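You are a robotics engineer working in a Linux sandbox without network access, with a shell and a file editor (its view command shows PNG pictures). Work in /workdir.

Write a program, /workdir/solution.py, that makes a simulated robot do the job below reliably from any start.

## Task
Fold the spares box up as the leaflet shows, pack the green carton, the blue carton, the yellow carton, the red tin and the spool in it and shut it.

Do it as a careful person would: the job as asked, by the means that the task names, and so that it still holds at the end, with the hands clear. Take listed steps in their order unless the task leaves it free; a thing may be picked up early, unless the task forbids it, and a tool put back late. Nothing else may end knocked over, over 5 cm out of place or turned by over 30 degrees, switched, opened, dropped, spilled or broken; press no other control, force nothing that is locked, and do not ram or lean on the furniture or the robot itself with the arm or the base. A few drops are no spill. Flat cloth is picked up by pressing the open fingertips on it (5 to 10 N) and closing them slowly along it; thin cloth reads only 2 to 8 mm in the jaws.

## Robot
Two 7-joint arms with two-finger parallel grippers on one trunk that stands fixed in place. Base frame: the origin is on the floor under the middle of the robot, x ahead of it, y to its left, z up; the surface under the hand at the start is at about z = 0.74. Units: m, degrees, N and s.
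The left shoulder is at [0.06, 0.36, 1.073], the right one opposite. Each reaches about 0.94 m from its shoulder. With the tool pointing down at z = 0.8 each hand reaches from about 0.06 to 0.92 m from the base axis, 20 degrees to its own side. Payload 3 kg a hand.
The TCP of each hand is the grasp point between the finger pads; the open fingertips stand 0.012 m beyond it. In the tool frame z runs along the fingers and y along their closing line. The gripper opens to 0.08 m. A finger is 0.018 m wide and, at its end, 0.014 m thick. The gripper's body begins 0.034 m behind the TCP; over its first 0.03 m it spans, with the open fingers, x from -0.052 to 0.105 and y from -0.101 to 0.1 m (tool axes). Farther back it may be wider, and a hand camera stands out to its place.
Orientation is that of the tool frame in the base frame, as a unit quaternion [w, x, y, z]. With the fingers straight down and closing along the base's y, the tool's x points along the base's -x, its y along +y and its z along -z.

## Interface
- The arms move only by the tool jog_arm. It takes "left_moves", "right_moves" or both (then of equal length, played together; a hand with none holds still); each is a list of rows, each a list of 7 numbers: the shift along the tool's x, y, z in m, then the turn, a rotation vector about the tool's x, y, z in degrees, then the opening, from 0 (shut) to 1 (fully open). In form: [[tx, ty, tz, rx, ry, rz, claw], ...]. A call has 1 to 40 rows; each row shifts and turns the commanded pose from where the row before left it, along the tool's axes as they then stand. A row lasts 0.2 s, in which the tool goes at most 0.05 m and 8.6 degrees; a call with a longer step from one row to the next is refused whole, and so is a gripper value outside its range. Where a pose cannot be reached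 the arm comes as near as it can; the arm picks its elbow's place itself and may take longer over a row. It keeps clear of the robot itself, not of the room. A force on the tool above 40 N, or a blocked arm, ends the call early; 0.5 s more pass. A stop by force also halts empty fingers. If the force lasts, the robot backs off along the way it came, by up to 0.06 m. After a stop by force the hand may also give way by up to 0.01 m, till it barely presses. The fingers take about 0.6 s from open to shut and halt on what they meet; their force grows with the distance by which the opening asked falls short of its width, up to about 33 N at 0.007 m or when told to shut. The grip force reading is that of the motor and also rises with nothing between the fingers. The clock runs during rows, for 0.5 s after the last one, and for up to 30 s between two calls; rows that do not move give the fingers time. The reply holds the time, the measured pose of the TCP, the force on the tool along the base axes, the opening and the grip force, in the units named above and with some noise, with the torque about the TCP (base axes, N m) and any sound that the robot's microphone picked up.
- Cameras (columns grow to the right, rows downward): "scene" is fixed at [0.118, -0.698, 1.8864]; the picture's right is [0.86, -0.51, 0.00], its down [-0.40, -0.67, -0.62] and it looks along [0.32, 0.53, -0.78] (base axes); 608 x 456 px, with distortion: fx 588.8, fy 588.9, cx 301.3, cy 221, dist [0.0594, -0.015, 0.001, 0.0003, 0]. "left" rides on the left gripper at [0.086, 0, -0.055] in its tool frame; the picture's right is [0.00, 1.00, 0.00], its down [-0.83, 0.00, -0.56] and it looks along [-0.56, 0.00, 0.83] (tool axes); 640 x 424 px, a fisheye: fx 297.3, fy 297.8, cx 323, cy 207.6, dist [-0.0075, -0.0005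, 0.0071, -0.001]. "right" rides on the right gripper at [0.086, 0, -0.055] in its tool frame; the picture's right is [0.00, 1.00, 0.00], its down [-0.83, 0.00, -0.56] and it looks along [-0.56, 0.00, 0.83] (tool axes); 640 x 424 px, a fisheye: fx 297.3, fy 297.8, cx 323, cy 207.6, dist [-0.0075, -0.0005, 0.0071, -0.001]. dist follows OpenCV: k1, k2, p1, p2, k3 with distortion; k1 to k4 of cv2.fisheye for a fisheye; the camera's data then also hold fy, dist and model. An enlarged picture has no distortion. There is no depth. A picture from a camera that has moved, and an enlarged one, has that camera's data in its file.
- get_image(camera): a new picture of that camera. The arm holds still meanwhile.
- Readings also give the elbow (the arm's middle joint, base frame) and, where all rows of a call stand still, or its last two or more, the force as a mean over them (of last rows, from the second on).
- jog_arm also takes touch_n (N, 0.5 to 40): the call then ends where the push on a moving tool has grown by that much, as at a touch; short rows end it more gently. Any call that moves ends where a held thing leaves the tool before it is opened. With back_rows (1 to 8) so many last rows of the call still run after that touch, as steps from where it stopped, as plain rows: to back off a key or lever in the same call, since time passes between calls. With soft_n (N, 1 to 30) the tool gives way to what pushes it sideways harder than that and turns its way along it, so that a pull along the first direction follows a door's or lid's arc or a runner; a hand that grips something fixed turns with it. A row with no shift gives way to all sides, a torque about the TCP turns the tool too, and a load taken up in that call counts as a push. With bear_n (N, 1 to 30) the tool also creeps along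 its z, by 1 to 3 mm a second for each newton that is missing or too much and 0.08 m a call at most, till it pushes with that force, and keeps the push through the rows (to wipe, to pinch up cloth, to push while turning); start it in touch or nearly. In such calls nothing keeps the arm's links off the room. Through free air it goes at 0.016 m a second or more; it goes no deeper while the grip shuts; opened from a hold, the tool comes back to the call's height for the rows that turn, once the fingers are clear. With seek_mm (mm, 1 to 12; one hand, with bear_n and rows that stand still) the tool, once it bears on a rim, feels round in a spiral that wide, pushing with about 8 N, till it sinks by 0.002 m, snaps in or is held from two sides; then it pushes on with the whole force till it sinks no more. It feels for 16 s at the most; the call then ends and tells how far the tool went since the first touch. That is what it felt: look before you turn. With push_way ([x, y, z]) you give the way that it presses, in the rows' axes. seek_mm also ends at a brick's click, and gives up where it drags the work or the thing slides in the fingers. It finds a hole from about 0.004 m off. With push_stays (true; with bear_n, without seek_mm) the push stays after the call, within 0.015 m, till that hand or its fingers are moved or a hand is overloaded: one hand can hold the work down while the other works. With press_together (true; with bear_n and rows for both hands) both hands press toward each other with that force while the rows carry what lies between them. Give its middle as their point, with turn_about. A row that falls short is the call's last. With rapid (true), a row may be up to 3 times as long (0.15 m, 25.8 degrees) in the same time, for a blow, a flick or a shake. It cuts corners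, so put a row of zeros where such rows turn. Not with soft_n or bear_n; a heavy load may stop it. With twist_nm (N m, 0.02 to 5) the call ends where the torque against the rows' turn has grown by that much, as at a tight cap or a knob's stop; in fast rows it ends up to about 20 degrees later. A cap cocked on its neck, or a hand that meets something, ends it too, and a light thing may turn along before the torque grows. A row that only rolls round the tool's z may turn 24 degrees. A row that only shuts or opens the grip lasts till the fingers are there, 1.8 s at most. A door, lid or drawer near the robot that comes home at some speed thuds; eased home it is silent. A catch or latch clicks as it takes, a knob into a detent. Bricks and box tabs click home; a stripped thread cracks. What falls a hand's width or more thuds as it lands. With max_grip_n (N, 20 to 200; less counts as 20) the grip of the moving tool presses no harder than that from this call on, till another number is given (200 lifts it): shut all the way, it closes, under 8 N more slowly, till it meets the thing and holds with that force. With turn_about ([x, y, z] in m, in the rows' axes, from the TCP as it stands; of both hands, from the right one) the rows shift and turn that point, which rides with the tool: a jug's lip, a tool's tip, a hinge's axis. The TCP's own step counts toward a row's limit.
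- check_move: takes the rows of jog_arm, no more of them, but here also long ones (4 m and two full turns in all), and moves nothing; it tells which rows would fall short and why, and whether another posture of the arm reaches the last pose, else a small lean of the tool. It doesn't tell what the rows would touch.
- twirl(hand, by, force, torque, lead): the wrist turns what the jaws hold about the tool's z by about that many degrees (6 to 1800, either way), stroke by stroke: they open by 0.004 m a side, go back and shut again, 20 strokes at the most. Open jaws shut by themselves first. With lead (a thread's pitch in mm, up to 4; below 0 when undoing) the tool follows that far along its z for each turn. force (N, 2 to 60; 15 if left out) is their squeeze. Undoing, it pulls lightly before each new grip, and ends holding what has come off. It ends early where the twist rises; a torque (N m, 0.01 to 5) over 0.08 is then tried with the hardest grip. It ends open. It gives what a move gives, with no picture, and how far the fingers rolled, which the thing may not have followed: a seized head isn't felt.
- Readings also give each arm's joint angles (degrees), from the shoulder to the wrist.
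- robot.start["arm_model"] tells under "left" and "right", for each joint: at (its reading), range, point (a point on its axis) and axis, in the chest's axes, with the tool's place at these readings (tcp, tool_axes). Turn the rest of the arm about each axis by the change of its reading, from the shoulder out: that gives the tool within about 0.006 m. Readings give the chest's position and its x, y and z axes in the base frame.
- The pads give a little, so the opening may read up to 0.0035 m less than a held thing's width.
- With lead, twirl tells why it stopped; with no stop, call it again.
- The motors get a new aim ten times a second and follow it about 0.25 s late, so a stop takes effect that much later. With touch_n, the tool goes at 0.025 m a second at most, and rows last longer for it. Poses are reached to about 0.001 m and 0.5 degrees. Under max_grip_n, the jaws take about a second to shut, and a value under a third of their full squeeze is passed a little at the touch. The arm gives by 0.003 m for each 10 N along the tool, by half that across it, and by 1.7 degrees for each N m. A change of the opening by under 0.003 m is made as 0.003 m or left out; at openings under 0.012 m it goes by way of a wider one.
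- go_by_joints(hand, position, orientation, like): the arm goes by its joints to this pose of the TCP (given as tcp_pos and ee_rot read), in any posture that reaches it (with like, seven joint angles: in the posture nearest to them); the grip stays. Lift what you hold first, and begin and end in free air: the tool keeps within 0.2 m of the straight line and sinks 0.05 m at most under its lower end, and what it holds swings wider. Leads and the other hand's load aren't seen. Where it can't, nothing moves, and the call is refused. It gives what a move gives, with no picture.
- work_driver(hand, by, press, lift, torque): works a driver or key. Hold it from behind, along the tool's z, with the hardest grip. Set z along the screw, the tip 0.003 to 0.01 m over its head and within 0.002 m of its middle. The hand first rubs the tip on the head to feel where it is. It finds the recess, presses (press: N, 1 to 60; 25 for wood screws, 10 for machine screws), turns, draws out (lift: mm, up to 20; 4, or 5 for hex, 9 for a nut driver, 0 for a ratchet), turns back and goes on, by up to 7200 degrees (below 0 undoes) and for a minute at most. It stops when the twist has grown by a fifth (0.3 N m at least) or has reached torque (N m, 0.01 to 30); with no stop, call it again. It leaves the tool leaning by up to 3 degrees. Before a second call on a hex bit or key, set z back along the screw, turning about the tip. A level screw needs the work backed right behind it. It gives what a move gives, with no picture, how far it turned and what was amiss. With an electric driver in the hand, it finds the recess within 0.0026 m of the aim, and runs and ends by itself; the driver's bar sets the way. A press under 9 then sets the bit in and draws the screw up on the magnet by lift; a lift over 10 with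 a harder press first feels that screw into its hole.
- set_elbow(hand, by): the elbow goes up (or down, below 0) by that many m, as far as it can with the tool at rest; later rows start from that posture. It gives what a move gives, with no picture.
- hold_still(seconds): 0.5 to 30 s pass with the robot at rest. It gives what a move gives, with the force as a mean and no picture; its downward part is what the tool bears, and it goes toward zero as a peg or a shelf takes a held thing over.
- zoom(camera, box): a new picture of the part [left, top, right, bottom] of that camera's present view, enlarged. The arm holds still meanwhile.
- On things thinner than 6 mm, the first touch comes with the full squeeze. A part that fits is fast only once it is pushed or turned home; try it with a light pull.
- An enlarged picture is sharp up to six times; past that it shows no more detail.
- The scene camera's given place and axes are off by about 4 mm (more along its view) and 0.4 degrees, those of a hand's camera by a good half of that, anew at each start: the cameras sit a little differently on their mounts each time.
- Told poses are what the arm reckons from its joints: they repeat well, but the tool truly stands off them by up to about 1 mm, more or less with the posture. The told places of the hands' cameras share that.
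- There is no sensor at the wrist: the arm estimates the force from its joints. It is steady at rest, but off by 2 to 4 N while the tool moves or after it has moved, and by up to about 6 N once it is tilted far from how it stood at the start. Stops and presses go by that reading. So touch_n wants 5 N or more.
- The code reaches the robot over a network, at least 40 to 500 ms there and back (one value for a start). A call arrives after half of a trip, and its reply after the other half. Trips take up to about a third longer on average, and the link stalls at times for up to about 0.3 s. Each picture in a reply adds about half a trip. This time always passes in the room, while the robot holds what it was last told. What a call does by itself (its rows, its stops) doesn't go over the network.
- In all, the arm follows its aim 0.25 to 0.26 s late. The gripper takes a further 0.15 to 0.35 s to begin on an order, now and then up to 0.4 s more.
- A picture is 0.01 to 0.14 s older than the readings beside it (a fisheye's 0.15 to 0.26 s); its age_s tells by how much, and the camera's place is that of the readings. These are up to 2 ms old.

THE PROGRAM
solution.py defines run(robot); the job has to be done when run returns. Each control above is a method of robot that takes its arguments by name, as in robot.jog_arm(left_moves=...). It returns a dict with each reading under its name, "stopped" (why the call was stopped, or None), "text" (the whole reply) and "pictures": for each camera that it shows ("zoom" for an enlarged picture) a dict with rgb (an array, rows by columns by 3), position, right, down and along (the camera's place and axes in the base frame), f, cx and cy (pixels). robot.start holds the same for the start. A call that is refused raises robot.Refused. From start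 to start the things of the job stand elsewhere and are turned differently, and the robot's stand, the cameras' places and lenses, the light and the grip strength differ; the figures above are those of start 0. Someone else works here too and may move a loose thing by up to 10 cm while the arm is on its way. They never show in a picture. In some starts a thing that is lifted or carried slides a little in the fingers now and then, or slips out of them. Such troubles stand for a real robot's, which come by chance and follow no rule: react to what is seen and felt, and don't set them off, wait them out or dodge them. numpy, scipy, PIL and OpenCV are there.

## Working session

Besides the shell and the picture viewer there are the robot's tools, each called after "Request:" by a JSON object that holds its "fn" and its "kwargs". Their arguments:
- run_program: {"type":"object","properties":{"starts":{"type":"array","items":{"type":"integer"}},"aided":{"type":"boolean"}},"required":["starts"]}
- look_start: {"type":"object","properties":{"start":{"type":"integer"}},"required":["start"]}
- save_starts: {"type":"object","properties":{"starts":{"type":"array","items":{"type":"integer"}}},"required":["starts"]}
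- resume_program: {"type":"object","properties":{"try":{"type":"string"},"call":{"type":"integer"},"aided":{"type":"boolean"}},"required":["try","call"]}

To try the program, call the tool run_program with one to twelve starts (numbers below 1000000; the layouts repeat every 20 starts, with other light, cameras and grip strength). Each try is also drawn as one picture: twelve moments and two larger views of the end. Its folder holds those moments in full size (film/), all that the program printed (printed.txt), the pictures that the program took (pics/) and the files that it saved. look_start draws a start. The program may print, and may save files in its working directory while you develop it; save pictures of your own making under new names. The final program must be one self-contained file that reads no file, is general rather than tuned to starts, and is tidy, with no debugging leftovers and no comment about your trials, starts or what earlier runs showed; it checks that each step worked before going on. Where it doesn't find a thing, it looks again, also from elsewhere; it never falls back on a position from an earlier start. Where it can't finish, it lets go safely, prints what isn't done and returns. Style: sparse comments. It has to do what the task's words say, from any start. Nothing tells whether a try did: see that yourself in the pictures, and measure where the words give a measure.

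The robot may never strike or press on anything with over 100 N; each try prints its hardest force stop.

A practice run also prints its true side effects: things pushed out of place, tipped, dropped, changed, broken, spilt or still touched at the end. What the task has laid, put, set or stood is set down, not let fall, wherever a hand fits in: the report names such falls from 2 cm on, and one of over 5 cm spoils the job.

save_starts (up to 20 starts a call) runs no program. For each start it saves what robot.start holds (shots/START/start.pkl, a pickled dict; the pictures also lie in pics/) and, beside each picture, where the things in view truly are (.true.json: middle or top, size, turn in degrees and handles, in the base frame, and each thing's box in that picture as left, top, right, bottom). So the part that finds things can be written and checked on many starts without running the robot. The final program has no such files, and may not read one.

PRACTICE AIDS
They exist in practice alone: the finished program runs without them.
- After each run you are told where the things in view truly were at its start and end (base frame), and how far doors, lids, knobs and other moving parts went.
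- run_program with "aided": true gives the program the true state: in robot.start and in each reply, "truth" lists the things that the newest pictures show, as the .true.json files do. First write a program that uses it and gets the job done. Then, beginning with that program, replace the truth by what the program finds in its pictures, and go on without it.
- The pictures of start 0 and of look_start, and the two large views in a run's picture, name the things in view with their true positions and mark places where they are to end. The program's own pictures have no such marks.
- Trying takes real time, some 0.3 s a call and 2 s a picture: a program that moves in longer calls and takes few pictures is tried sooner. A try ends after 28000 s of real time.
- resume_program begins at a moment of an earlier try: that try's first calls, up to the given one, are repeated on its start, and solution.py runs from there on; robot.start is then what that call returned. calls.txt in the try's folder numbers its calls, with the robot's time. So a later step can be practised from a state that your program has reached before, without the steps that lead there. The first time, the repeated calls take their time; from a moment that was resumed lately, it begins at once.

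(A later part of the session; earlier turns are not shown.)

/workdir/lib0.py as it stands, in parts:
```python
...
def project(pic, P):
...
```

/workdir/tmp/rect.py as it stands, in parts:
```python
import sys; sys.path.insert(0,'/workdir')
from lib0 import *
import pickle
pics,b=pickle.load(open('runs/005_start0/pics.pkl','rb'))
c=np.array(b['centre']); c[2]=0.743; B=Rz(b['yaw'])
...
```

Request:
{"fn": "run_program", "kwargs": {"starts": [0], "aided": true}}

```text
start 0: the program ran to its end; ended at 23 s after 13 calls; force stops 0; side effects: none; picture: runs/006_start0/film.png
truly, at the start (base frame, m): spares box middle [0.517, 0.03, 0.741], turned 162.0 degrees; green carton middle [0.551, 0.456, 0.757], turned 53.0 degrees; spares box inside top [0.517, 0.028, 0.743], turned 162.0 degrees; blue carton middle [0.615, 0.408, 0.757], turned 53.0 degrees; yellow carton middle [0.675, 0.363, 0.756], turned 53.0 degrees; red tin middle [0.447, -0.359, 0.755], turned 88.0 degrees; spool middle [0.547, -0.362, 0.756], turned 88.0 degrees; spares box back wall middle [0.489, -0.056, 0.741], turned to -0.0 degrees (shut 90.0, open 0.0); spares box lid middle [0.462, -0.138, 0.741], turned to -0.0 degrees (shut 90.0, open 0.0); spares box right back ear middle [0.382, -0.021, 0.741], turned to 0.0 degrees (shut 90.0, open 0.0); spares box right lid wing middle [0.364, -0.108, 0.741], turned to 0.0 degrees (shut 90.0, open 0.0); spares box left back ear middle [0.597, -0.091, 0.741], turned to 0.0 degrees (shut 90.0, open 0.0); spares box left lid wing middle [0.56, -0.172, 0.741], turned to 0.0 degrees (shut 90.0, open 0.0); spares box lid flap middle [0.437, -0.215, 0.741], turned to 0.0 degrees (shut 90.0, open 0.0); spares box right side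 middle [0.41, 0.065, 0.741], turned to 0.0 degrees (shut 90.0, open 0.0); spares box left side middle [0.625, -0.005, 0.741], turned to 0.0 degrees (shut 90.0, open 0.0)
truly, at the end (base frame, m): spares box middle [0.517, 0.03, 0.741], turned 162.0 degrees; green carton middle [0.551, 0.456, 0.757], turned 53.0 degrees; spares box inside top [0.517, 0.028, 0.743], turned 162.0 degrees; blue carton middle [0.615, 0.408, 0.757], turned 53.0 degrees; yellow carton middle [0.675, 0.363, 0.756], turned 53.0 degrees; red tin middle [0.447, -0.359, 0.755], turned 88.0 degrees; spool middle [0.547, -0.362, 0.756], turned 88.0 degrees; spares box inner wall middle [0.561, 0.163, 0.741], turned to -0.0 degrees (shut 90.0, open 0.0); spares box right front ear middle [0.439, 0.153, 0.741], turned to -0.0 degrees (shut 90.0, open 0.0); spares box wall top middle [0.553, 0.14, 0.741], turned to -0.0 degrees (shut 90.0, open 0.0); grey spares tray middle [0.611, 0.411, 0.747], turned 53.0 degrees; spares box front wall middle [0.546, 0.116, 0.741], turned to -0.0 degrees (shut 90.0, open 0.0); spares box back wall middle [0.489, -0.056, 0.741], turned to -0.0 degrees (shut 90.0, open 0.0); spares box right side middle [0.41, 0.065, 0.741], turned to 0.0 degrees (shut 90.0, open 0.0); spares box right back ear middle [0.382, -0.021, 0.741], turned to 0.0 degrees (shut 90.0, open 0.0); spares box left side middle [0.625, -0.005, 0.741], turned to 0.0 degrees (shut 90.0, open 0.0)
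truly, parts that move: spares box back wall turns from 90 (shut) to 0 (open) degrees: -0 at the start, -0 to -0 on the way, -0 at the end; spares box lid turns from 90 (shut) to 0 (open) degrees: -0 at the start, -0 to -0 on the way, -0 at the end; spares box right back ear turns from 90 (shut) to 0 (open) degrees: 0 at the start, 0 to 0 on the way, 0 at the end; spares box right lid wing turns from 90 (shut) to 0 (open) degrees: 0 at the start, 0 to 0 on the way, 0 at the end; spares box left back ear turns from 90 (shut) to 0 (open) degrees: 0 at the start, 0 to 0 on the way, 0 at the end; spares box left lid wing turns from 90 (shut) to 0 (open) degrees: 0 at the start, 0 to 0 on the way, 0 at the end; spares box lid flap turns from 90 (shut) to 0 (open) degrees: 0 at the start, 0 to 0 on the way, 0 at the end; spares box right side turns from 90 (shut) to 0 (open) degrees: 0 at the start, 0 to 0 on the way, 0 at the end
t: 3.3
left_tcp_pos: [0.5431, 0.2818, 1.031]
left_ee_rot: [0.0, -0.001, 1.0, 0.0]
left_contact_force: [1.0, -0.8, 0.5]
left_torque: [0.1, 0.14, 0.05]
left_finger_gap: 0.0801
left_grasp_force: 0.0
left_joint angles: [5.2, -7.2, 3.9, 133.2, 0.6, 54.0, 8.8]
left_elbow: [0.101, 0.3511, 1.397]
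right_tcp_pos: [0.4996, -0.0066, 1.021]
right_ee_rot: [-0.331, 0.625, -0.624, -0.332]
right_contact_force: [2.3, -1.0, 1.1]
right_torque: [-0.12, -0.07, 0.12]
right_finger_gap: 0.0801
right_grasp_force: 0.0
right_joint angles: [38.0, 1.3, -8.4, 133.4, 81.4, 47.1, -122.0]
right_elbow: [0.1369, -0.3152, 1.3871]
right joints allow a turn about the tool's z of: [240.0, -80.0]
chest position: [0.0001, -0.0001, 1.073]
chest axes: [[1.0, 0.0, 0.0], [0.0, 1.0, 0.0001], [0.0, -0.0001, 1.0]]
[0.4997, 0.28, 0.9502] [0.0, -0.001, 1.0, 0.0] None
[0.4996, 0.28, 0.9503] [-0.001, 0.708, 0.707, -0.001] None
[0.4996, 0.28, 0.9503] [-0.001, 0.708, 0.707, -0.001] None
[0.5, 0.28, 0.9499] [0.001, -0.706, 0.708, 0.002] None
```

```bash
cd /workdir; cat > tmp/hand.py <<'EOF'
import sys; sys.path.insert(0,'/workdir')
from lib0 import *
import pickle,glob
d=sorted(glob.glob('runs/*'))[-1]
out=pickle.load(open(d+'/pics.pkl','rb'))
rows=[]
for which,S,half,zr in((0,2000,0.12,(-0.04,0.24)),(1,6000,0.04,(-0.02,0.06))):
    row=[]
    for o in out:
        p=o[which]; c=np.array(o[2])
        xs=np.arange(-half,half,1/S)[:480]; zs=np.arange(zr[1],zr[0],-1/S)
        X,Z=np.meshgrid(xs,zs)
        uv=project(p,c+np.stack([X,0*X,Z],-1)).astype(np.float32)
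        im=cv2.cvtColor(cv2.remap(p['rgb'],uv[...,0],uv[...,1],cv2.INTER_CUBIC),cv2.COLOR_RGB2BGR)
        st=20 if which==0 else 10
        for x in range(-120,121,st):
            u=int((x/1000+half)*S); cv2.line(im,(u,im.shape[0]-10),(u,im.shape[0]),(0,255,255)); cv2.putText(im,str(x),(u+1,im.shape[0]-12),0,0.35,(0,255,255))
        for z in range(-40,240,st):
            v=int((zr[1]-z/1000)*S); cv2.line(im,(0,v),(10,v),(0,255,255)); cv2.putText(im,str(z),(12,v+4),0,0.35,(0,255,255))
        row.append(im)
    rows.append(np.hstack(row))
cv2.imwrite('tmp/hand.png',np.vstack(rows))
EOF
python3 tmp/hand.py
```

```text
(no output)
```

View /workdir/tmp/hand.png

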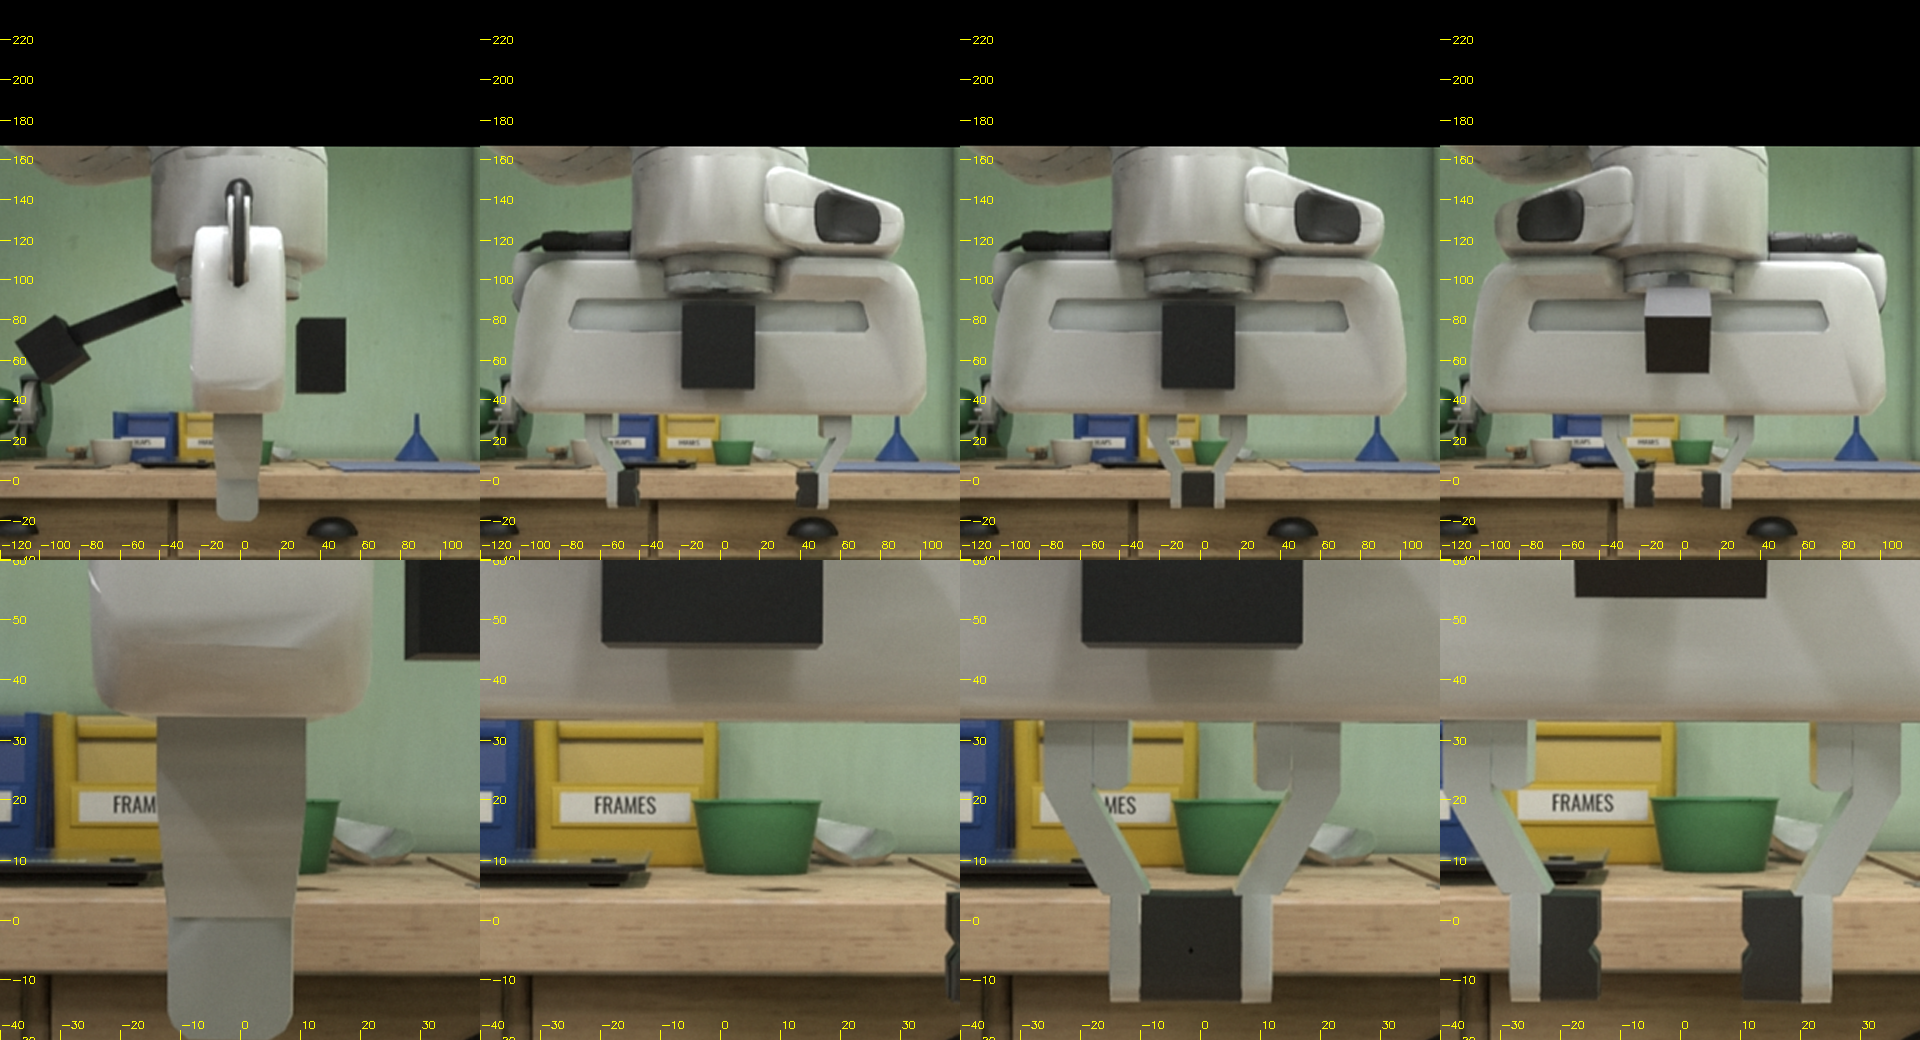

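```bash
cd /workdir
cat > lib1.py <<'EOF'
import numpy as np, cv2, pickle
from scipy.spatial.transform import Rotation as Rot

def save(name, pic):
    cv2.imwrite(name + '.png', cv2.cvtColor(pic['rgb'], cv2.COLOR_RGB2BGR))
def q2R(q):
    return Rot.from_quat([q[1], q[2], q[3], q[0]]).as_matrix()
DOWN = np.array([[-1., 0, 0], [0, 1, 0], [0, 0, -1]])
def Rx(a): return Rot.from_euler('x', a, degrees=True).as_matrix()
def Ry(a): return Rot.from_euler('y', a, degrees=True).as_matrix()
def Rz(a): return Rot.from_euler('z', a, degrees=True).as_matrix()
def V(*a): return np.array(a, float)

def project(pic, P):
    d = np.asarray(P, float) - pic['position']
    x, y, z = d @ np.array(pic['right']), d @ np.array(pic['down']), d @ np.array(pic['along'])
    f, fy = pic['f'], pic.get('fy', pic['f'])
    k = pic.get('dist')
    if pic.get('model') == 'fisheye':
        r = np.hypot(x, y) + 1e-12
        t = np.arctan2(r, z)
        t2 = t * t
        s = t * (1 + t2 * (k[0] + t2 * (k[1] + t2 * (k[2] + t2 * k[3])))) / r
        a, b = x * s, y * s
    else:
        z = np.maximum(z, 1e-3)
        a, b = x / z, y / z
        if k is not None:
            r2 = a * a + b * b
            s = 1 + r2 * (k[0] + r2 * (k[1] + r2 * k[4]))
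            a, b = (a * s + 2 * k[2] * a * b + k[3] * (r2 + 2 * a * a),
                    b * s + k[2] * (r2 + 2 * b * b) + 2 * k[3] * a * b)
    return np.stack([pic['cx'] + f * a, pic['cy'] + fy * b], -1)

SHORT = {'right side': 'Rs', 'left side': 'Ls', 'right front ear': 'Rfe', 'left front ear': 'Lfe', 'right back ear': 'Rbe', 'left back ear': 'Lbe',
         'front wall': 'fw', 'wall top': 'wt', 'inner wall': 'iw', 'back wall': 'bw', 'lid': 'lid', 'right lid wing': 'Rw', 'left lid wing': 'Lw', 'lid flap': 'fl'}

class Rig:
    def __init__(self, robot):
        self.robot = robot
        self.n = 0
        self.take(robot.start)
        self.cmd = {h: (self.pos(h), self.rot(h)) for h in ('left', 'right')}
        self.claw = {h: min(1, self.r[h + '_finger_gap'] / 0.08) for h in self.cmd}
        self.c, self.B = V(0, 0, 0), np.eye(3)

    def take(self, r):
        self.r = r
        if 'truth' in r:
            self.T = {t['name']: t for t in r['truth']}
    def pos(self, h): return np.array(self.r[h + '_tcp_pos'])
    def rot(self, h): return q2R(self.r[h + '_ee_rot'])
    def force(self, h): return np.array(self.r.get(h + '_mean force', self.r[h + '_contact_force']))
    def W(self, p): return self.c + self.B @ (np.asarray(p, float) / 1000)
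    def L(self, p): return self.B.T @ (p - self.c) * 1000

    def rows(self, h, path, step, astep):
        p, R = self.cmd[h]
        rows = []
        for q, Q, *claw in path:
            if claw: self.claw[h] = claw[0]
            rv = Rot.from_matrix(R.T @ Q).as_rotvec()
            n = int(max(1, np.ceil(np.linalg.norm(q - p) / step), np.ceil(np.degrees(np.linalg.norm(rv)) / astep)))
            for i in range(n):
                rows.append([*(R.T @ (q - p) / n), *(np.degrees(rv) / n), self.claw[h]])
                R = R @ Rot.from_rotvec(rv / n).as_matrix()
            p = q
        self.cmd[h] = (p, R)
        return rows

    def go(self, step=0.04, astep=8, wait=0, left=None, right=None, **kw):
        rows = {h: self.rows(h, p, step, astep) for h, p in (('left', left), ('right', right)) if p is not None}
        n = max(len(x) for x in rows.values()) + wait
        for h in rows:
            rows[h] += [[0] * 6 + [self.claw[h]]] * (n - len(rows[h]))
        for i in range(0, n, 40):
            self.take(self.robot.jog_arm(**{h + '_moves': [list(map(float, x)) for x in rows[h][i:i + 40]] for h in rows}, **kw))
            self.n += 1
            if self.r['stopped']:
                break
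        if self.r['stopped'] or 'bear_n' in kw or 'soft_n' in kw:
            for h in rows:
                self.cmd[h] = (self.pos(h), self.rot(h))
        return self.r['stopped']

    def say(self, tag, *hands):
        s = f"{tag} t={self.r['t']:.0f}"
        for h in hands:
            s += f" | {h[0]} {np.round(self.L(self.pos(h)), 1).tolist()} e{np.round(self.B.T @ (self.pos(h) - self.cmd[h][0]) * 1000, 1).tolist()} F{np.round(self.B.T @ self.force(h), 1).tolist()}"
        if hasattr(self, 'T'):
            s += ' | ' + ' '.join(f"{SHORT[n[11:]]}={t['now']:.0f}" for n, t in self.T.items() if 'now' in t and abs(t['now']) > 0.5)
            b = self.T.get('spares box')
            if b: s += f" box{np.round(self.L(np.array(b['centre']))).astype(int).tolist()} y{b['yaw']:.0f} t{b['tilt']}"
        if self.r['stopped']: s += ' STOP ' + str(self.r['stopped'])[:90]
        for l in self.r['text'].split('\n'):
            if 'sound' in l or 'heard' in l or 'short' in l: s += ' // ' + l[:150]
        print(s)

    def shot(self, name, cam='scene', at=(0, 0, 20), size=0.2):
        pic = self.robot.start['pictures']['scene'] if cam == 'scene' and 'scene' in self.robot.start['pictures'] else None
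        if pic is None:
            r = self.robot.get_image(camera=cam); pic = r['pictures'][cam]
            if cam != 'scene':
                save(name, pic); self.T = {t['name']: t for t in r.get('truth', [])}; return
            self.robot.start['pictures']['scene'] = pic
        u, v = project(pic, self.W(at)); s = size * pic['f'] / np.linalg.norm(self.W(at) - pic['position'])
        r = self.robot.zoom(camera=cam, box=[int(max(0, u - s)), int(max(0, v - s * .75)), int(min(607, u + s)), int(min(455, v + s * .75))])
        save(name, r['pictures']['zoom'])
        self.T = {t['name']: t for t in r.get('truth', [])}

    def frame_from_truth(self):
        b = self.T['spares box']
        self.c, self.B = V(b['centre'][0], b['centre'][1], 0.74), Rz(b['yaw'])

    def tool(self, cam_dir, lean_dir=0, lean=0):
        """tool pointing down, its +x (camera) toward box heading cam_dir, top leaning toward heading lean_dir"""
        return self.B @ Rz(lean_dir) @ Ry(lean) @ Rz(cam_dir - lean_dir + 180) @ DOWN

    def tip(self, p, R, off=(0, 0, 12)):
        return self.W(p) - R @ (np.array(off, float) / 1000), R
EOF
cat lib1.py > solution.py; cat >> solution.py <<'EOF'
def run(robot):
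    g = Rig(robot); g.frame_from_truth()
    # holder: right hand on the floor near the back hinge
    RH = g.tool(90, 90, 25)
    RL = g.tool(0, -90, 0)
    g.go(right=[(*g.tip((-20, 50, 30), RH, (9, 0, 12)), 0)], left=[(*g.tip((180, -20, 150), RL, (-9, 0, 12)), 0)], wait=3); g.say('above', 'left', 'right')
    g.go(right=[g.tip((-20, 50, -5), RH, (9, 0, 12))], touch_n=6); g.say('touch', 'right')
    print(g.r['text'])
    g.go(right=[g.cmd['right']], wait=4); g.say('still', 'right')
    p, R = g.cmd['right']
    for i in range(3):
        p = p - V(0, 0, 0.001)
        g.go(right=[(p, R)], wait=4); g.say('press', 'right')
    g.go(right=[g.cmd['right']], wait=4); g.say('still', 'right')
    g.go(left=[g.tip((141, -20, 12), RL, (-9, 0, 12))], wait=2); g.say('L above', 'left', 'right')
    g.go(left=[g.tip((141, -20, -4), RL, (-9, 0, 12))], touch_n=5, step=0.002); g.say('L touch', 'left', 'right')
    g.go(left=[g.cmd['left']], wait=4); g.say('still', 'left')
    g.go(left=[g.tip((141, -20, 1), RL, (-9, 0, 12))], wait=3); g.say('up', 'left')
    for x in (136, 134, 133, 132):
        g.go(left=[g.tip((x, -20, 0.7), RL, (-9, 0, 12))], wait=3); g.say('in', 'left', 'right')
    g.shot('s0')
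    for a in (5, 10, 20, 30, 45):
        t = np.radians(a)
        g.go(left=[g.tip((91.5 + 40.5 * np.cos(t), -20, 0.7 + 41.5 * np.sin(t)), RL, (-9, 0, 12))], wait=3, step=0.003); g.say(f'arc{a}', 'left', 'right')
    g.shot('s1'); g.say('end')
EOF
```

```text
(no output)
```

Request:
{"fn": "run_program", "kwargs": {"starts": [8], "aided": true}}

```text
start 8: the program ran to its end; ended at 36 s after 22 calls; force stops 1, the hardest at 40 N; side effects: spares is still touched; picture: runs/007_start8/film.png
truly, at the start (base frame, m): spares box middle [0.547, 0.023, 0.741], turned -160.0 degrees; green carton middle [0.585, 0.343, 0.757], turned -111.0 degrees; spares box inside top [0.547, 0.021, 0.743], turned -160.0 degrees; blue carton middle [0.51, 0.372, 0.757], turned -111.0 degrees; yellow carton middle [0.44, 0.4, 0.756], turned -111.0 degrees; red tin middle [0.521, -0.39, 0.755], turned 104.0 degrees; spool middle [0.618, -0.365, 0.756], turned 104.0 degrees; grey spares tray middle [0.515, 0.371, 0.747], turned -111.0 degrees; spares box inner wall middle [0.5, 0.155, 0.741], turned to -0.0 degrees (shut 90.0, open 0.0); spares box wall top middle [0.508, 0.132, 0.741], turned to -0.0 degrees (shut 90.0, open 0.0); spares box lid flap middle [0.633, -0.22, 0.741], turned to 0.0 degrees (shut 90.0, open 0.0); spares box front wall middle [0.516, 0.108, 0.741], turned to -0.0 degrees (shut 90.0, open 0.0); spares box lid middle [0.606, -0.143, 0.741], turned to -0.0 degrees (shut 90.0, open 0.0); spares box right front ear middle [0.409, 0.073, 0.741], turned to -0.0 degrees (shut 90.0, open 0.0); spares box right lid wing middle [0.51, -0.18, 0.741], turned to 0.0 degrees (shut 90.0, open 0.0); spares box left front ear middle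 [0.622, 0.148, 0.741], turned to -0.0 degrees (shut 90.0, open 0.0)
truly, at the end (base frame, m): spares box middle [0.551, 0.024, 0.741], turned -161.0 degrees; green carton middle [0.585, 0.343, 0.757], turned -111.0 degrees; spares box inside top [0.551, 0.022, 0.743], turned -161.0 degrees; blue carton middle [0.51, 0.372, 0.757], turned -111.0 degrees; yellow carton middle [0.44, 0.4, 0.756], turned -111.0 degrees; red tin middle [0.521, -0.39, 0.755], turned 104.0 degrees; spool middle [0.618, -0.365, 0.756], turned 104.0 degrees; spares box right side middle [0.443, -0.013, 0.742], turned to 0.6 degrees (shut 90.0, open 0.0); spares box back wall middle [0.58, -0.062, 0.741], turned to 0.0 degrees (shut 90.0, open 0.0); spares box right front ear middle [0.414, 0.075, 0.742], turned to 0.0 degrees (shut 90.0, open 0.0); spares box left back ear middle [0.687, -0.025, 0.742], turned to 0.1 degrees (shut 90.0, open 0.0); spares box left side middle [0.658, 0.061, 0.742], turned to 0.0 degrees (shut 90.0, open 0.0); spares box right back ear middle [0.473, -0.098, 0.742], turned to 0.1 degrees (shut 90.0, open 0.0); spares box lid middle [0.608, -0.143, 0.741], turned to -0.0 degrees (shut 90.0, open 0.0); spares box front wall middle [0.521, 0.11, 0.742], turned to 0.0 degrees (shut 90.0, open 0.0); spares box left lid wing middle [0.706, -0.112, 0.741], turned to 0.0 degrees (shut 90.0, open 0.0)
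truly, parts that move: spares box inner wall turns from 90 (shut) to 0 (open) degrees: -0 at the start, -0 to -0 on the way, -0 at the end; spares box wall top turns from 90 (shut) to 0 (open) degrees: -0 at the start, -0 to -0 on the way, -0 at the end; spares box lid flap turns from 90 (shut) to 0 (open) degrees: 0 at the start, 0 to 0 on the way, 0 at the end; spares box front wall turns from 90 (shut) to 0 (open) degrees: -0 at the start, -0 to -0 on the way, 0 at the end; spares box lid turns from 90 (shut) to 0 (open) degrees: -0 at the start, -0 to -0 on the way, -0 at the end; spares box right front ear turns from 90 (shut) to 0 (open) degrees: -0 at the start, -0 to -0 on the way, 0 at the end; spares box right lid wing turns from 90 (shut) to 0 (open) degrees: 0 at the start, 0 to 0 on the way, 0 at the end; spares box left front ear turns from 90 (shut) to 0 (open) degrees: -0 at the start, -0 to -0 on the way, -0 at the end
  box[0, 0, 1] y-160 t0
press t=11 | r [-19.5, 47.5, 19.0] e[0.0, -0.2, 1.9] F[-0.2, 0.1, 5.5] |  box[0, 0, 1] y-160 t0
press t=12 | r [-19.6, 47.6, 18.9] e[-0.1, -0.2, 2.8] F[0.7, 0.1, 7.9] |  box[0, 0, 1] y-160 t0
still t=14 | r [-19.6, 47.6, 18.9] e[-0.1, -0.2, 2.8] F[0.6, 0.1, 7.8] |  box[0, 0, 1] y-160 t0
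L above t=16 | l [150.5, -19.9, 24.0] e[0.5, 0.1, 0.0] F[-0.1, 0.5, -0.3] | r [-19.8, 47.6, 18.9] e[-0.3, -0.1, 2.8] F[0.6, 0.2, 8.4] |  box[0, 0, 1] y-160 t0
L touch t=18 | l [149.9, -19.7, 13.2] e[0.0, 0.0, 0.0] F[-0.1, 0.4, 1.2] | r [-19.8, 47.7, 19.1] e[-0.2, -0.0, 3.0] F[-0.8, 0.2, 1.4] |  box[0, 0, 1] y-160 t0 STOP stopped in row 9 (left hand): the force on the tool changed by as much as was asked; the c
still t=20 | l [150.0, -19.6, 13.2] e[0.1, 0.1, 0.0] F[-0.1, 0.5, 0.7] |  box[0, 0, 1] y-160 t0
up t=21 | l [150.0, -19.6, 13.2] e[0.0, 0.4, 0.2] F[-0.1, 0.5, 0.6] |  box[0, 0, 1] y-160 t0
in t=23 | l [145.5, -20.3, 13.1] e[0.5, -0.3, 0.4] F[1.4, -1.8, 2.4] | r [-19.7, 47.5, 19.1] e[-0.2, -0.2, 3.0] F[-0.9, -0.3, 1.2] |  box[0, 0, 1] y-160 t0
in t=24 | l [144.0, -19.1, 13.3] e[0.0, 0.0, 0.0] F[3.8, -2.4, 4.1] | r [-19.8, 47.6, 19.1] e[-0.3, -0.1, 3.0] F[-1.0, -0.2, 1.0] |  box[-1, 0, 1] y-160 t0 STOP stopped in row 3 (left hand): the force on the tool passed its limit at 40 N (the readings
in t=25 | l [143.1, -20.2, 13.1] e[1.1, -0.2, 0.4] F[1.8, 1.1, 1.3] | r [-19.8, 47.6, 19.1] e[-0.3, -0.1, 3.0] F[-1.0, -0.1, 1.2] |  box[-1, 0, 1] y-160 t0
in t=27 | l [141.7, -20.2, 12.8] e[0.7, -0.2, 0.1] F[3.2, -0.5, 2.4] | r [-19.7, 47.6, 19.1] e[-0.2, -0.2, 3.0] F[-1.3, -0.1, 1.2] |  box[-2, 1, 1] y-161 t0
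arc5 t=28 | l [140.7, -20.6, 16.1] e[-0.1, -0.6, -0.2] F[0.1, -0.4, -1.0] | r [-19.8, 47.6, 19.1] e[-0.3, -0.1, 3.0] F[-1.0, -0.0, 1.4] | Rs=1 box[-3, 0, 1] y-161 t0
arc10 t=30 | l [140.6, -20.3, 19.8] e[0.2, -0.3, -0.1] F[0.1, 0.3, -0.7] | r [-19.8, 47.6, 19.1] e[-0.3, -0.1, 3.0] F[-0.8, -0.1, 1.4] | Rs=1 box[-3, 0, 1] y-161 t0
arc20 t=32 | l [138.8, -21.2, 26.4] e[0.3, -1.2, -0.5] F[0.2, 0.5, -0.8] | r [-19.8, 47.6, 19.1] e[-0.3, -0.1, 3.0] F[-0.9, -0.2, 1.3] | Rs=1 box[-3, 0, 1] y-161 t0
arc30 t=34 | l [135.9, -20.3, 32.6] e[0.4, -0.3, -0.9] F[0.1, 1.3, -2.3] | r [-19.8, 47.6, 19.1] e[-0.3, -0.1, 3.0] F[-0.7, -0.1, 1.4] | Rs=1 box[-3, 0, 1] y-161 t0
arc45 t=36 | l [129.4, -20.0, 41.0] e[0.2, 0.0, -1.0] F[1.2, 2.1, -0.6] | r [-19.8, 47.6, 19.1] e[-0.3, -0.1, 3.0] F[-0.8, -0.2, 1.3] | Rs=1 box[-4, 0, 1] y-161 t0
end t=36 | Rs=1 box[-4, 0, 1] y-161 t0
```

```bash
cd /workdir; head -32 runs/007_start8/printed.txt | cut -c1-400
```

```text
above t=4 | l [189.1, -19.9, 161.9] e[0.1, 0.1, -0.1] F[0.4, 0.2, -1.6] | r [-20.1, 47.5, 44.8] e[-0.1, 0.6, 0.1] F[-1.1, 1.3, 0.4] |  box[0, 0, 1] y-160 t0
touch t=6 | r [-19.5, 47.8, 19.1] e[0.0, 0.0, 0.0] F[-1.7, 0.3, 1.0] |  box[0, 0, 1] y-160 t0 STOP stopped in row 1 (right hand): the force on the tool changed by as much as was asked; the 
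t: 6.0
left_tcp_pos: [0.3625, -0.023, 0.9019]
left_ee_rot: [0.001, -0.174, 0.985, -0.001]
left_contact_force: [-0.5, -0.2, -1.5]
left_torque: [0.17, -0.02, -0.11]
left_finger_gap: 0.0
left_grasp_force: 25.9
left_joint angles: [20.3, 6.9, 30.9, 139.6, -6.3, 34.6, 76.2]
left_elbow: [0.1469, 0.2828, 1.3781]
right_tcp_pos: [0.5817, -0.0152, 0.7591]
right_ee_rot: [-0.125, 0.799, -0.561, -0.178]
right_contact_force: [1.7, 0.3, 1.0]
right_torque: [-0.12, -0.06, 0.03]
right_finger_gap: 0.0
right_grasp_force: 24.5
right_joint angles: [1.2, 47.0, 29.3, 110.2, 9.4, 26.0, -96.3]
right_elbow: [0.3389, -0.3141, 1.2362]
right joints allow a turn about the tool's z of: [240.0, -150.0]
chest position: [0.0002, -0.0001, 1.0732]
chest axes: [[1.0, 0.0, 0.0], [0.0, 1.0, 0.0], [0.0, 0.0, 1.0]]
stopped in row 1 (right hand): the force on the tool changed by as much as was asked; the commanded pose now lies on the row's line, as far along as the tool got
still t=8 | r [-19.5, 47.5, 19.1] e[0.0, -0.2, 0.0] F[-1.8, 0.4, 1.1] |  box[0, 0, 1] y-160 t0
press t=9 | r [-19.5, 47.5, 19.0] e[0.0, -0.2, 0.9] F[-1.1, 0.1, 3.2] |  box[0, 0, 1] y-160 t0
press t=11 | r [-19.5, 47.5, 19.0] e[0.0, -0.2, 1.9] F[-0.2, 0.1, 5.5] |  box[0, 0, 1] y-160 t0
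press t=12 | r [-19.6, 47.6, 18.9] e[-0.1, -0.2, 2.8] F[0.7, 0.1, 7.9] |  box[0, 0, 1] y-160 t0
still t=14 | r [-19.6, 47.6, 18.9] e[-0.1, -0.2, 2.8] F[0.6, 0.1, 7.8] |  box[0, 0, 1] y-160 t0
L above t=16 | l [150.5, -19.9, 24.0] e[0.5, 0.1, 0.0] F[-0.1, 0.5, -0.3] | r [-19.8, 47.6, 18.9] e[-0.3, -0.1, 2.8] F[0.6, 0.2, 8.4] |  box[0, 0, 1] y-160 t0
L touch t=18 | l [149.9, -19.7, 13.2] e[0.0, 0.0, 0.0] F[-0.1, 0.4, 1.2] | r [-19.8, 47.7, 19.1] e[-0.2, -0.0, 3.0] F[-0.8, 0.2, 1.4] |  box[0, 0, 1] y-160 t0 STOP stopped in row 9 (left hand): the force on the tool changed by as much as was asked; the c
still t=20 | l [150.0, -19.6, 13.2] e[0.1, 0.1, 0.0] F[-0.1, 0.5, 0.7] |  box[0, 0, 1] y-160 t0
up t=21 | l [150.0, -19.6, 13.2] e[0.0, 0.4, 0.2] F[-0.1, 0.5, 0.6] |  box[0, 0, 1] y-160 t0
```

View /workdir/runs/007_start8/s0.png

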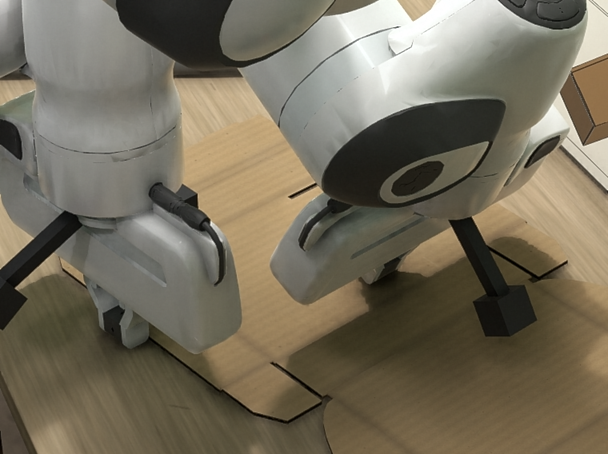

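```bash
cd /workdir; sed -i "s/str(self.r\['stopped'\])\[:90\]/str(self.r['stopped'])[:(60 if 'as was asked' in self.r['stopped'] else 300)]/" lib1.py
cat lib1.py > solution.py; cat >> solution.py <<'EOF'
def run(robot):
    g = Rig(robot); g.frame_from_truth()
    RH = g.tool(90, 90, 25)
    RL = g.tool(0, -90, 0)
    o = (-9, 0, 12)
    g.go(right=[(*g.tip((-20, 50, 12), RH, (9, 0, 12)), 0)], left=[(*g.tip((180, -20, 150), RL, o), 0), g.tip((141, -20, 6), RL, o)], wait=1)
    g.go(left=[g.tip((141, -20, -4), RL, o)], touch_n=5, step=0.002); g.say('L touch', 'left', 'right')
    z0 = g.L(g.pos('left'))[2] - 12 + 0.8
    g.go(left=[g.tip((141, -20, z0), RL, o)], right=[g.tip((-20, 50, -4), RH, (9, 0, 12))], step=0.004, wait=3); g.say('up', 'left', 'right')
    for x in (136, 134, 133, 132):
        g.go(left=[g.tip((x, -20, z0), RL, o)], wait=2, step=0.002); g.say('in', 'left', 'right')
    g.shot('s0')
    for a in (5, 10, 20, 30, 45):
        t = np.radians(a)
        g.go(left=[g.tip((91.5 + 40.5 * np.cos(t), -20, z0 + 40.5 * np.sin(t)), RL, o)], wait=2, step=0.003); g.say(f'arc{a}', 'left', 'right')
    g.shot('s1'); g.say('end')
EOF
```

```text
(no output)
```

Request:
{"fn": "run_program", "kwargs": {"starts": [8], "aided": true}}

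```text
start 8: the program ran to its end; ended at 21 s after 14 calls; force stops 0; side effects: spares is still touched; picture: runs/008_start8/film.png
truly, at the start (base frame, m): spares box middle [0.547, 0.023, 0.741], turned -160.0 degrees; green carton middle [0.585, 0.343, 0.757], turned -111.0 degrees; spares box inside top [0.547, 0.021, 0.743], turned -160.0 degrees; blue carton middle [0.51, 0.372, 0.757], turned -111.0 degrees; yellow carton middle [0.44, 0.4, 0.756], turned -111.0 degrees; red tin middle [0.521, -0.39, 0.755], turned 104.0 degrees; spool middle [0.618, -0.365, 0.756], turned 104.0 degrees; grey spares tray middle [0.515, 0.371, 0.747], turned -111.0 degrees; spares box inner wall middle [0.5, 0.155, 0.741], turned to -0.0 degrees (shut 90.0, open 0.0); spares box wall top middle [0.508, 0.132, 0.741], turned to -0.0 degrees (shut 90.0, open 0.0); spares box lid flap middle [0.633, -0.22, 0.741], turned to 0.0 degrees (shut 90.0, open 0.0); spares box front wall middle [0.516, 0.108, 0.741], turned to -0.0 degrees (shut 90.0, open 0.0); spares box lid middle [0.606, -0.143, 0.741], turned to -0.0 degrees (shut 90.0, open 0.0); spares box right front ear middle [0.409, 0.073, 0.741], turned to -0.0 degrees (shut 90.0, open 0.0); spares box right lid wing middle [0.51, -0.18, 0.741], turned to 0.0 degrees (shut 90.0, open 0.0); spares box left front ear middle [0.622, 0.148, 0.741], turned to -0.0 degrees (shut 90.0, open 0.0)
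truly, at the end (base frame, m): spares box middle [0.549, 0.024, 0.741], turned -161.0 degrees; green carton middle [0.585, 0.343, 0.757], turned -111.0 degrees; spares box inside top [0.549, 0.022, 0.743], turned -161.0 degrees; blue carton middle [0.51, 0.372, 0.757], turned -111.0 degrees; yellow carton middle [0.44, 0.4, 0.756], turned -111.0 degrees; red tin middle [0.521, -0.39, 0.755], turned 104.0 degrees; spool middle [0.618, -0.365, 0.756], turned 104.0 degrees; spares box right side middle [0.442, -0.014, 0.742], turned to 0.6 degrees (shut 90.0, open 0.0); spares box back wall middle [0.579, -0.062, 0.741], turned to 0.1 degrees (shut 90.0, open 0.0); spares box right front ear middle [0.411, 0.074, 0.742], turned to -0.0 degrees (shut 90.0, open 0.0); spares box left back ear middle [0.685, -0.024, 0.742], turned to 0.1 degrees (shut 90.0, open 0.0); spares box left side middle [0.655, 0.061, 0.741], turned to 0.1 degrees (shut 90.0, open 0.0); spares box right back ear middle [0.472, -0.099, 0.742], turned to 0.1 degrees (shut 90.0, open 0.0); spares box lid middle [0.607, -0.143, 0.742], turned to -0.0 degrees (shut 90.0, open 0.0); spares box front wall middle [0.518, 0.109, 0.742], turned to -0.0 degrees (shut 90.0, open 0.0); spares box left lid wing middle [0.705, -0.111, 0.742], turned to -0.0 degrees (shut 90.0, open 0.0)
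truly, parts that move: spares box inner wall turns from 90 (shut) to 0 (open) degrees: -0 at the start, -0 to -0 on the way, -0 at the end; spares box wall top turns from 90 (shut) to 0 (open) degrees: -0 at the start, -0 to -0 on the way, -0 at the end; spares box lid flap turns from 90 (shut) to 0 (open) degrees: 0 at the start, 0 to 0 on the way, 0 at the end; spares box front wall turns from 90 (shut) to 0 (open) degrees: -0 at the start, -0 to -0 on the way, -0 at the end; spares box lid turns from 90 (shut) to 0 (open) degrees: -0 at the start, -0 to -0 on the way, -0 at the end; spares box right front ear turns from 90 (shut) to 0 (open) degrees: -0 at the start, -0 to -0 on the way, -0 at the end; spares box right lid wing turns from 90 (shut) to 0 (open) degrees: 0 at the start, 0 to 0 on the way, 0 at the end; spares box left front ear turns from 90 (shut) to 0 (open) degrees: -0 at the start, -0 to -0 on the way, -0 at the end
L touch t=5 | l [150.1, -20.1, 13.3] e[0.0, 0.0, 0.0] F[0.5, -0.3, 0.4] | r [-19.6, 47.6, 26.7] e[0.4, 0.7, 0.0] F[-0.4, 0.9, 0.0] |  box[0, 0, 1] y-160 t0 STOP stopped in row 5 (left hand): the force on the tool changed 
up t=7 | l [150.4, -19.9, 14.5] e[0.4, 0.1, 0.4] F[0.3, -0.6, -0.4] | r [-20.4, 47.3, 18.5] e[-0.4, 0.4, 7.8] F[7.2, 1.2, 19.0] |  box[0, 0, 1] y-160 t0
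in t=9 | l [145.3, -20.1, 14.1] e[0.3, -0.1, 0.0] F[1.7, 0.8, 0.3] | r [-20.6, 47.4, 18.5] e[-0.6, 0.5, 7.8] F[6.5, 1.0, 18.8] |  box[0, 0, 1] y-160 t0
in t=10 | l [143.7, -20.3, 14.4] e[0.7, -0.3, 0.3] F[1.3, 0.1, -0.2] | r [-20.8, 47.4, 18.5] e[-0.8, 0.4, 7.8] F[6.2, 1.0, 18.7] |  box[0, 0, 1] y-160 t0
in t=12 | l [142.9, -20.0, 13.9] e[0.9, 0.0, -0.2] F[3.2, 0.6, -0.9] | r [-20.8, 47.4, 18.6] e[-0.8, 0.4, 7.9] F[4.5, 0.4, 18.4] |  box[-1, 0, 1] y-160 t0
in t=13 | l [142.6, -20.1, 13.9] e[1.6, -0.1, -0.2] F[4.4, 0.4, -0.9] | r [-20.8, 47.4, 18.6] e[-0.8, 0.5, 7.9] F[3.0, 0.1, 18.2] |  box[-1, 0, 1] y-161 t0
arc5 t=14 | l [142.5, -20.2, 16.8] e[1.6, -0.2, -0.8] F[5.5, -0.1, -1.0] | r [-21.2, 47.4, 18.6] e[-1.2, 0.5, 7.9] F[2.0, -0.0, 17.8] | Rs=4 box[-1, -1, 1] y-161 t0
arc10 t=16 | l [140.6, -19.6, 20.8] e[0.2, 0.4, -0.3] F[4.4, -0.9, -1.3] | r [-21.3, 47.4, 18.6] e[-1.3, 0.5, 7.9] F[1.8, -0.0, 17.9] | Rs=1 box[-2, 0, 1] y-161 t0
arc20 t=18 | l [138.9, -19.9, 28.0] e[0.3, 0.1, 0.0] F[1.5, -0.8, -0.6] | r [-21.3, 47.4, 18.6] e[-1.3, 0.5, 7.9] F[1.8, -0.0, 17.9] | Rs=1 box[-2, 0, 1] y-161 t0
arc30 t=19 | l [136.1, -20.2, 33.9] e[0.5, -0.2, -0.4] F[0.5, 0.9, 0.2] | r [-21.3, 47.4, 18.6] e[-1.3, 0.5, 7.9] F[1.8, -0.0, 17.9] | Rs=1 box[-2, 0, 1] y-161 t0
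arc45 t=21 | l [129.3, -19.6, 42.7] e[0.2, 0.4, -0.0] F[0.3, -0.3, 0.3] | r [-21.6, 47.3, 18.6] e[-1.6, 0.4, 7.9] F[1.8, -0.0, 17.9] | Rs=1 box[-2, 0, 1] y-161 t0
end t=21 | Rs=1 box[-2, 0, 1] y-161 t0
```

```bash
cd /workdir; cat lib1.py > solution.py; cat >> solution.py <<'EOF'
def run(robot):
    g = Rig(robot); g.frame_from_truth()
    RH = g.tool(90, 90, 25)
    RL = g.tool(0, -90, 0)
    o = (-9, 0, 12)
    g.go(right=[(*g.tip((-20, 40, 12), RH, (9, 0, 12)), 0)], left=[(*g.tip((180, -20, 150), RL, o), 0), g.tip((141, 0, 6), RL, o)], wait=1)
    g.go(left=[g.tip((141, 0, -4), RL, o)], touch_n=5, step=0.002); g.say('L touch', 'left', 'right')
    z0 = g.L(g.pos('left'))[2] - 12 + 0.6
    g.go(left=[g.tip((141, 0, z0), RL, o)], right=[g.tip((-20, 40, -7), RH, (9, 0, 12))], step=0.004, wait=3); g.say('up', 'left', 'right')
    for x in (134, 132, 130, 128):
        g.go(left=[g.tip((x, 0, z0), RL, o)], wait=2, step=0.002); g.say('in', 'left', 'right')
    g.shot('s0')
    for a in (3, 6, 10, 15, 20, 30, 45):
        t = np.radians(a)
        g.go(left=[g.tip((86 + 42 * np.cos(t), 0, z0 + 42 * np.sin(t)), RL, o)], wait=2, step=0.003); g.say(f'arc{a}', 'left', 'right')
    g.shot('s1'); g.say('end')
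EOF
```

```text
(no output)
```

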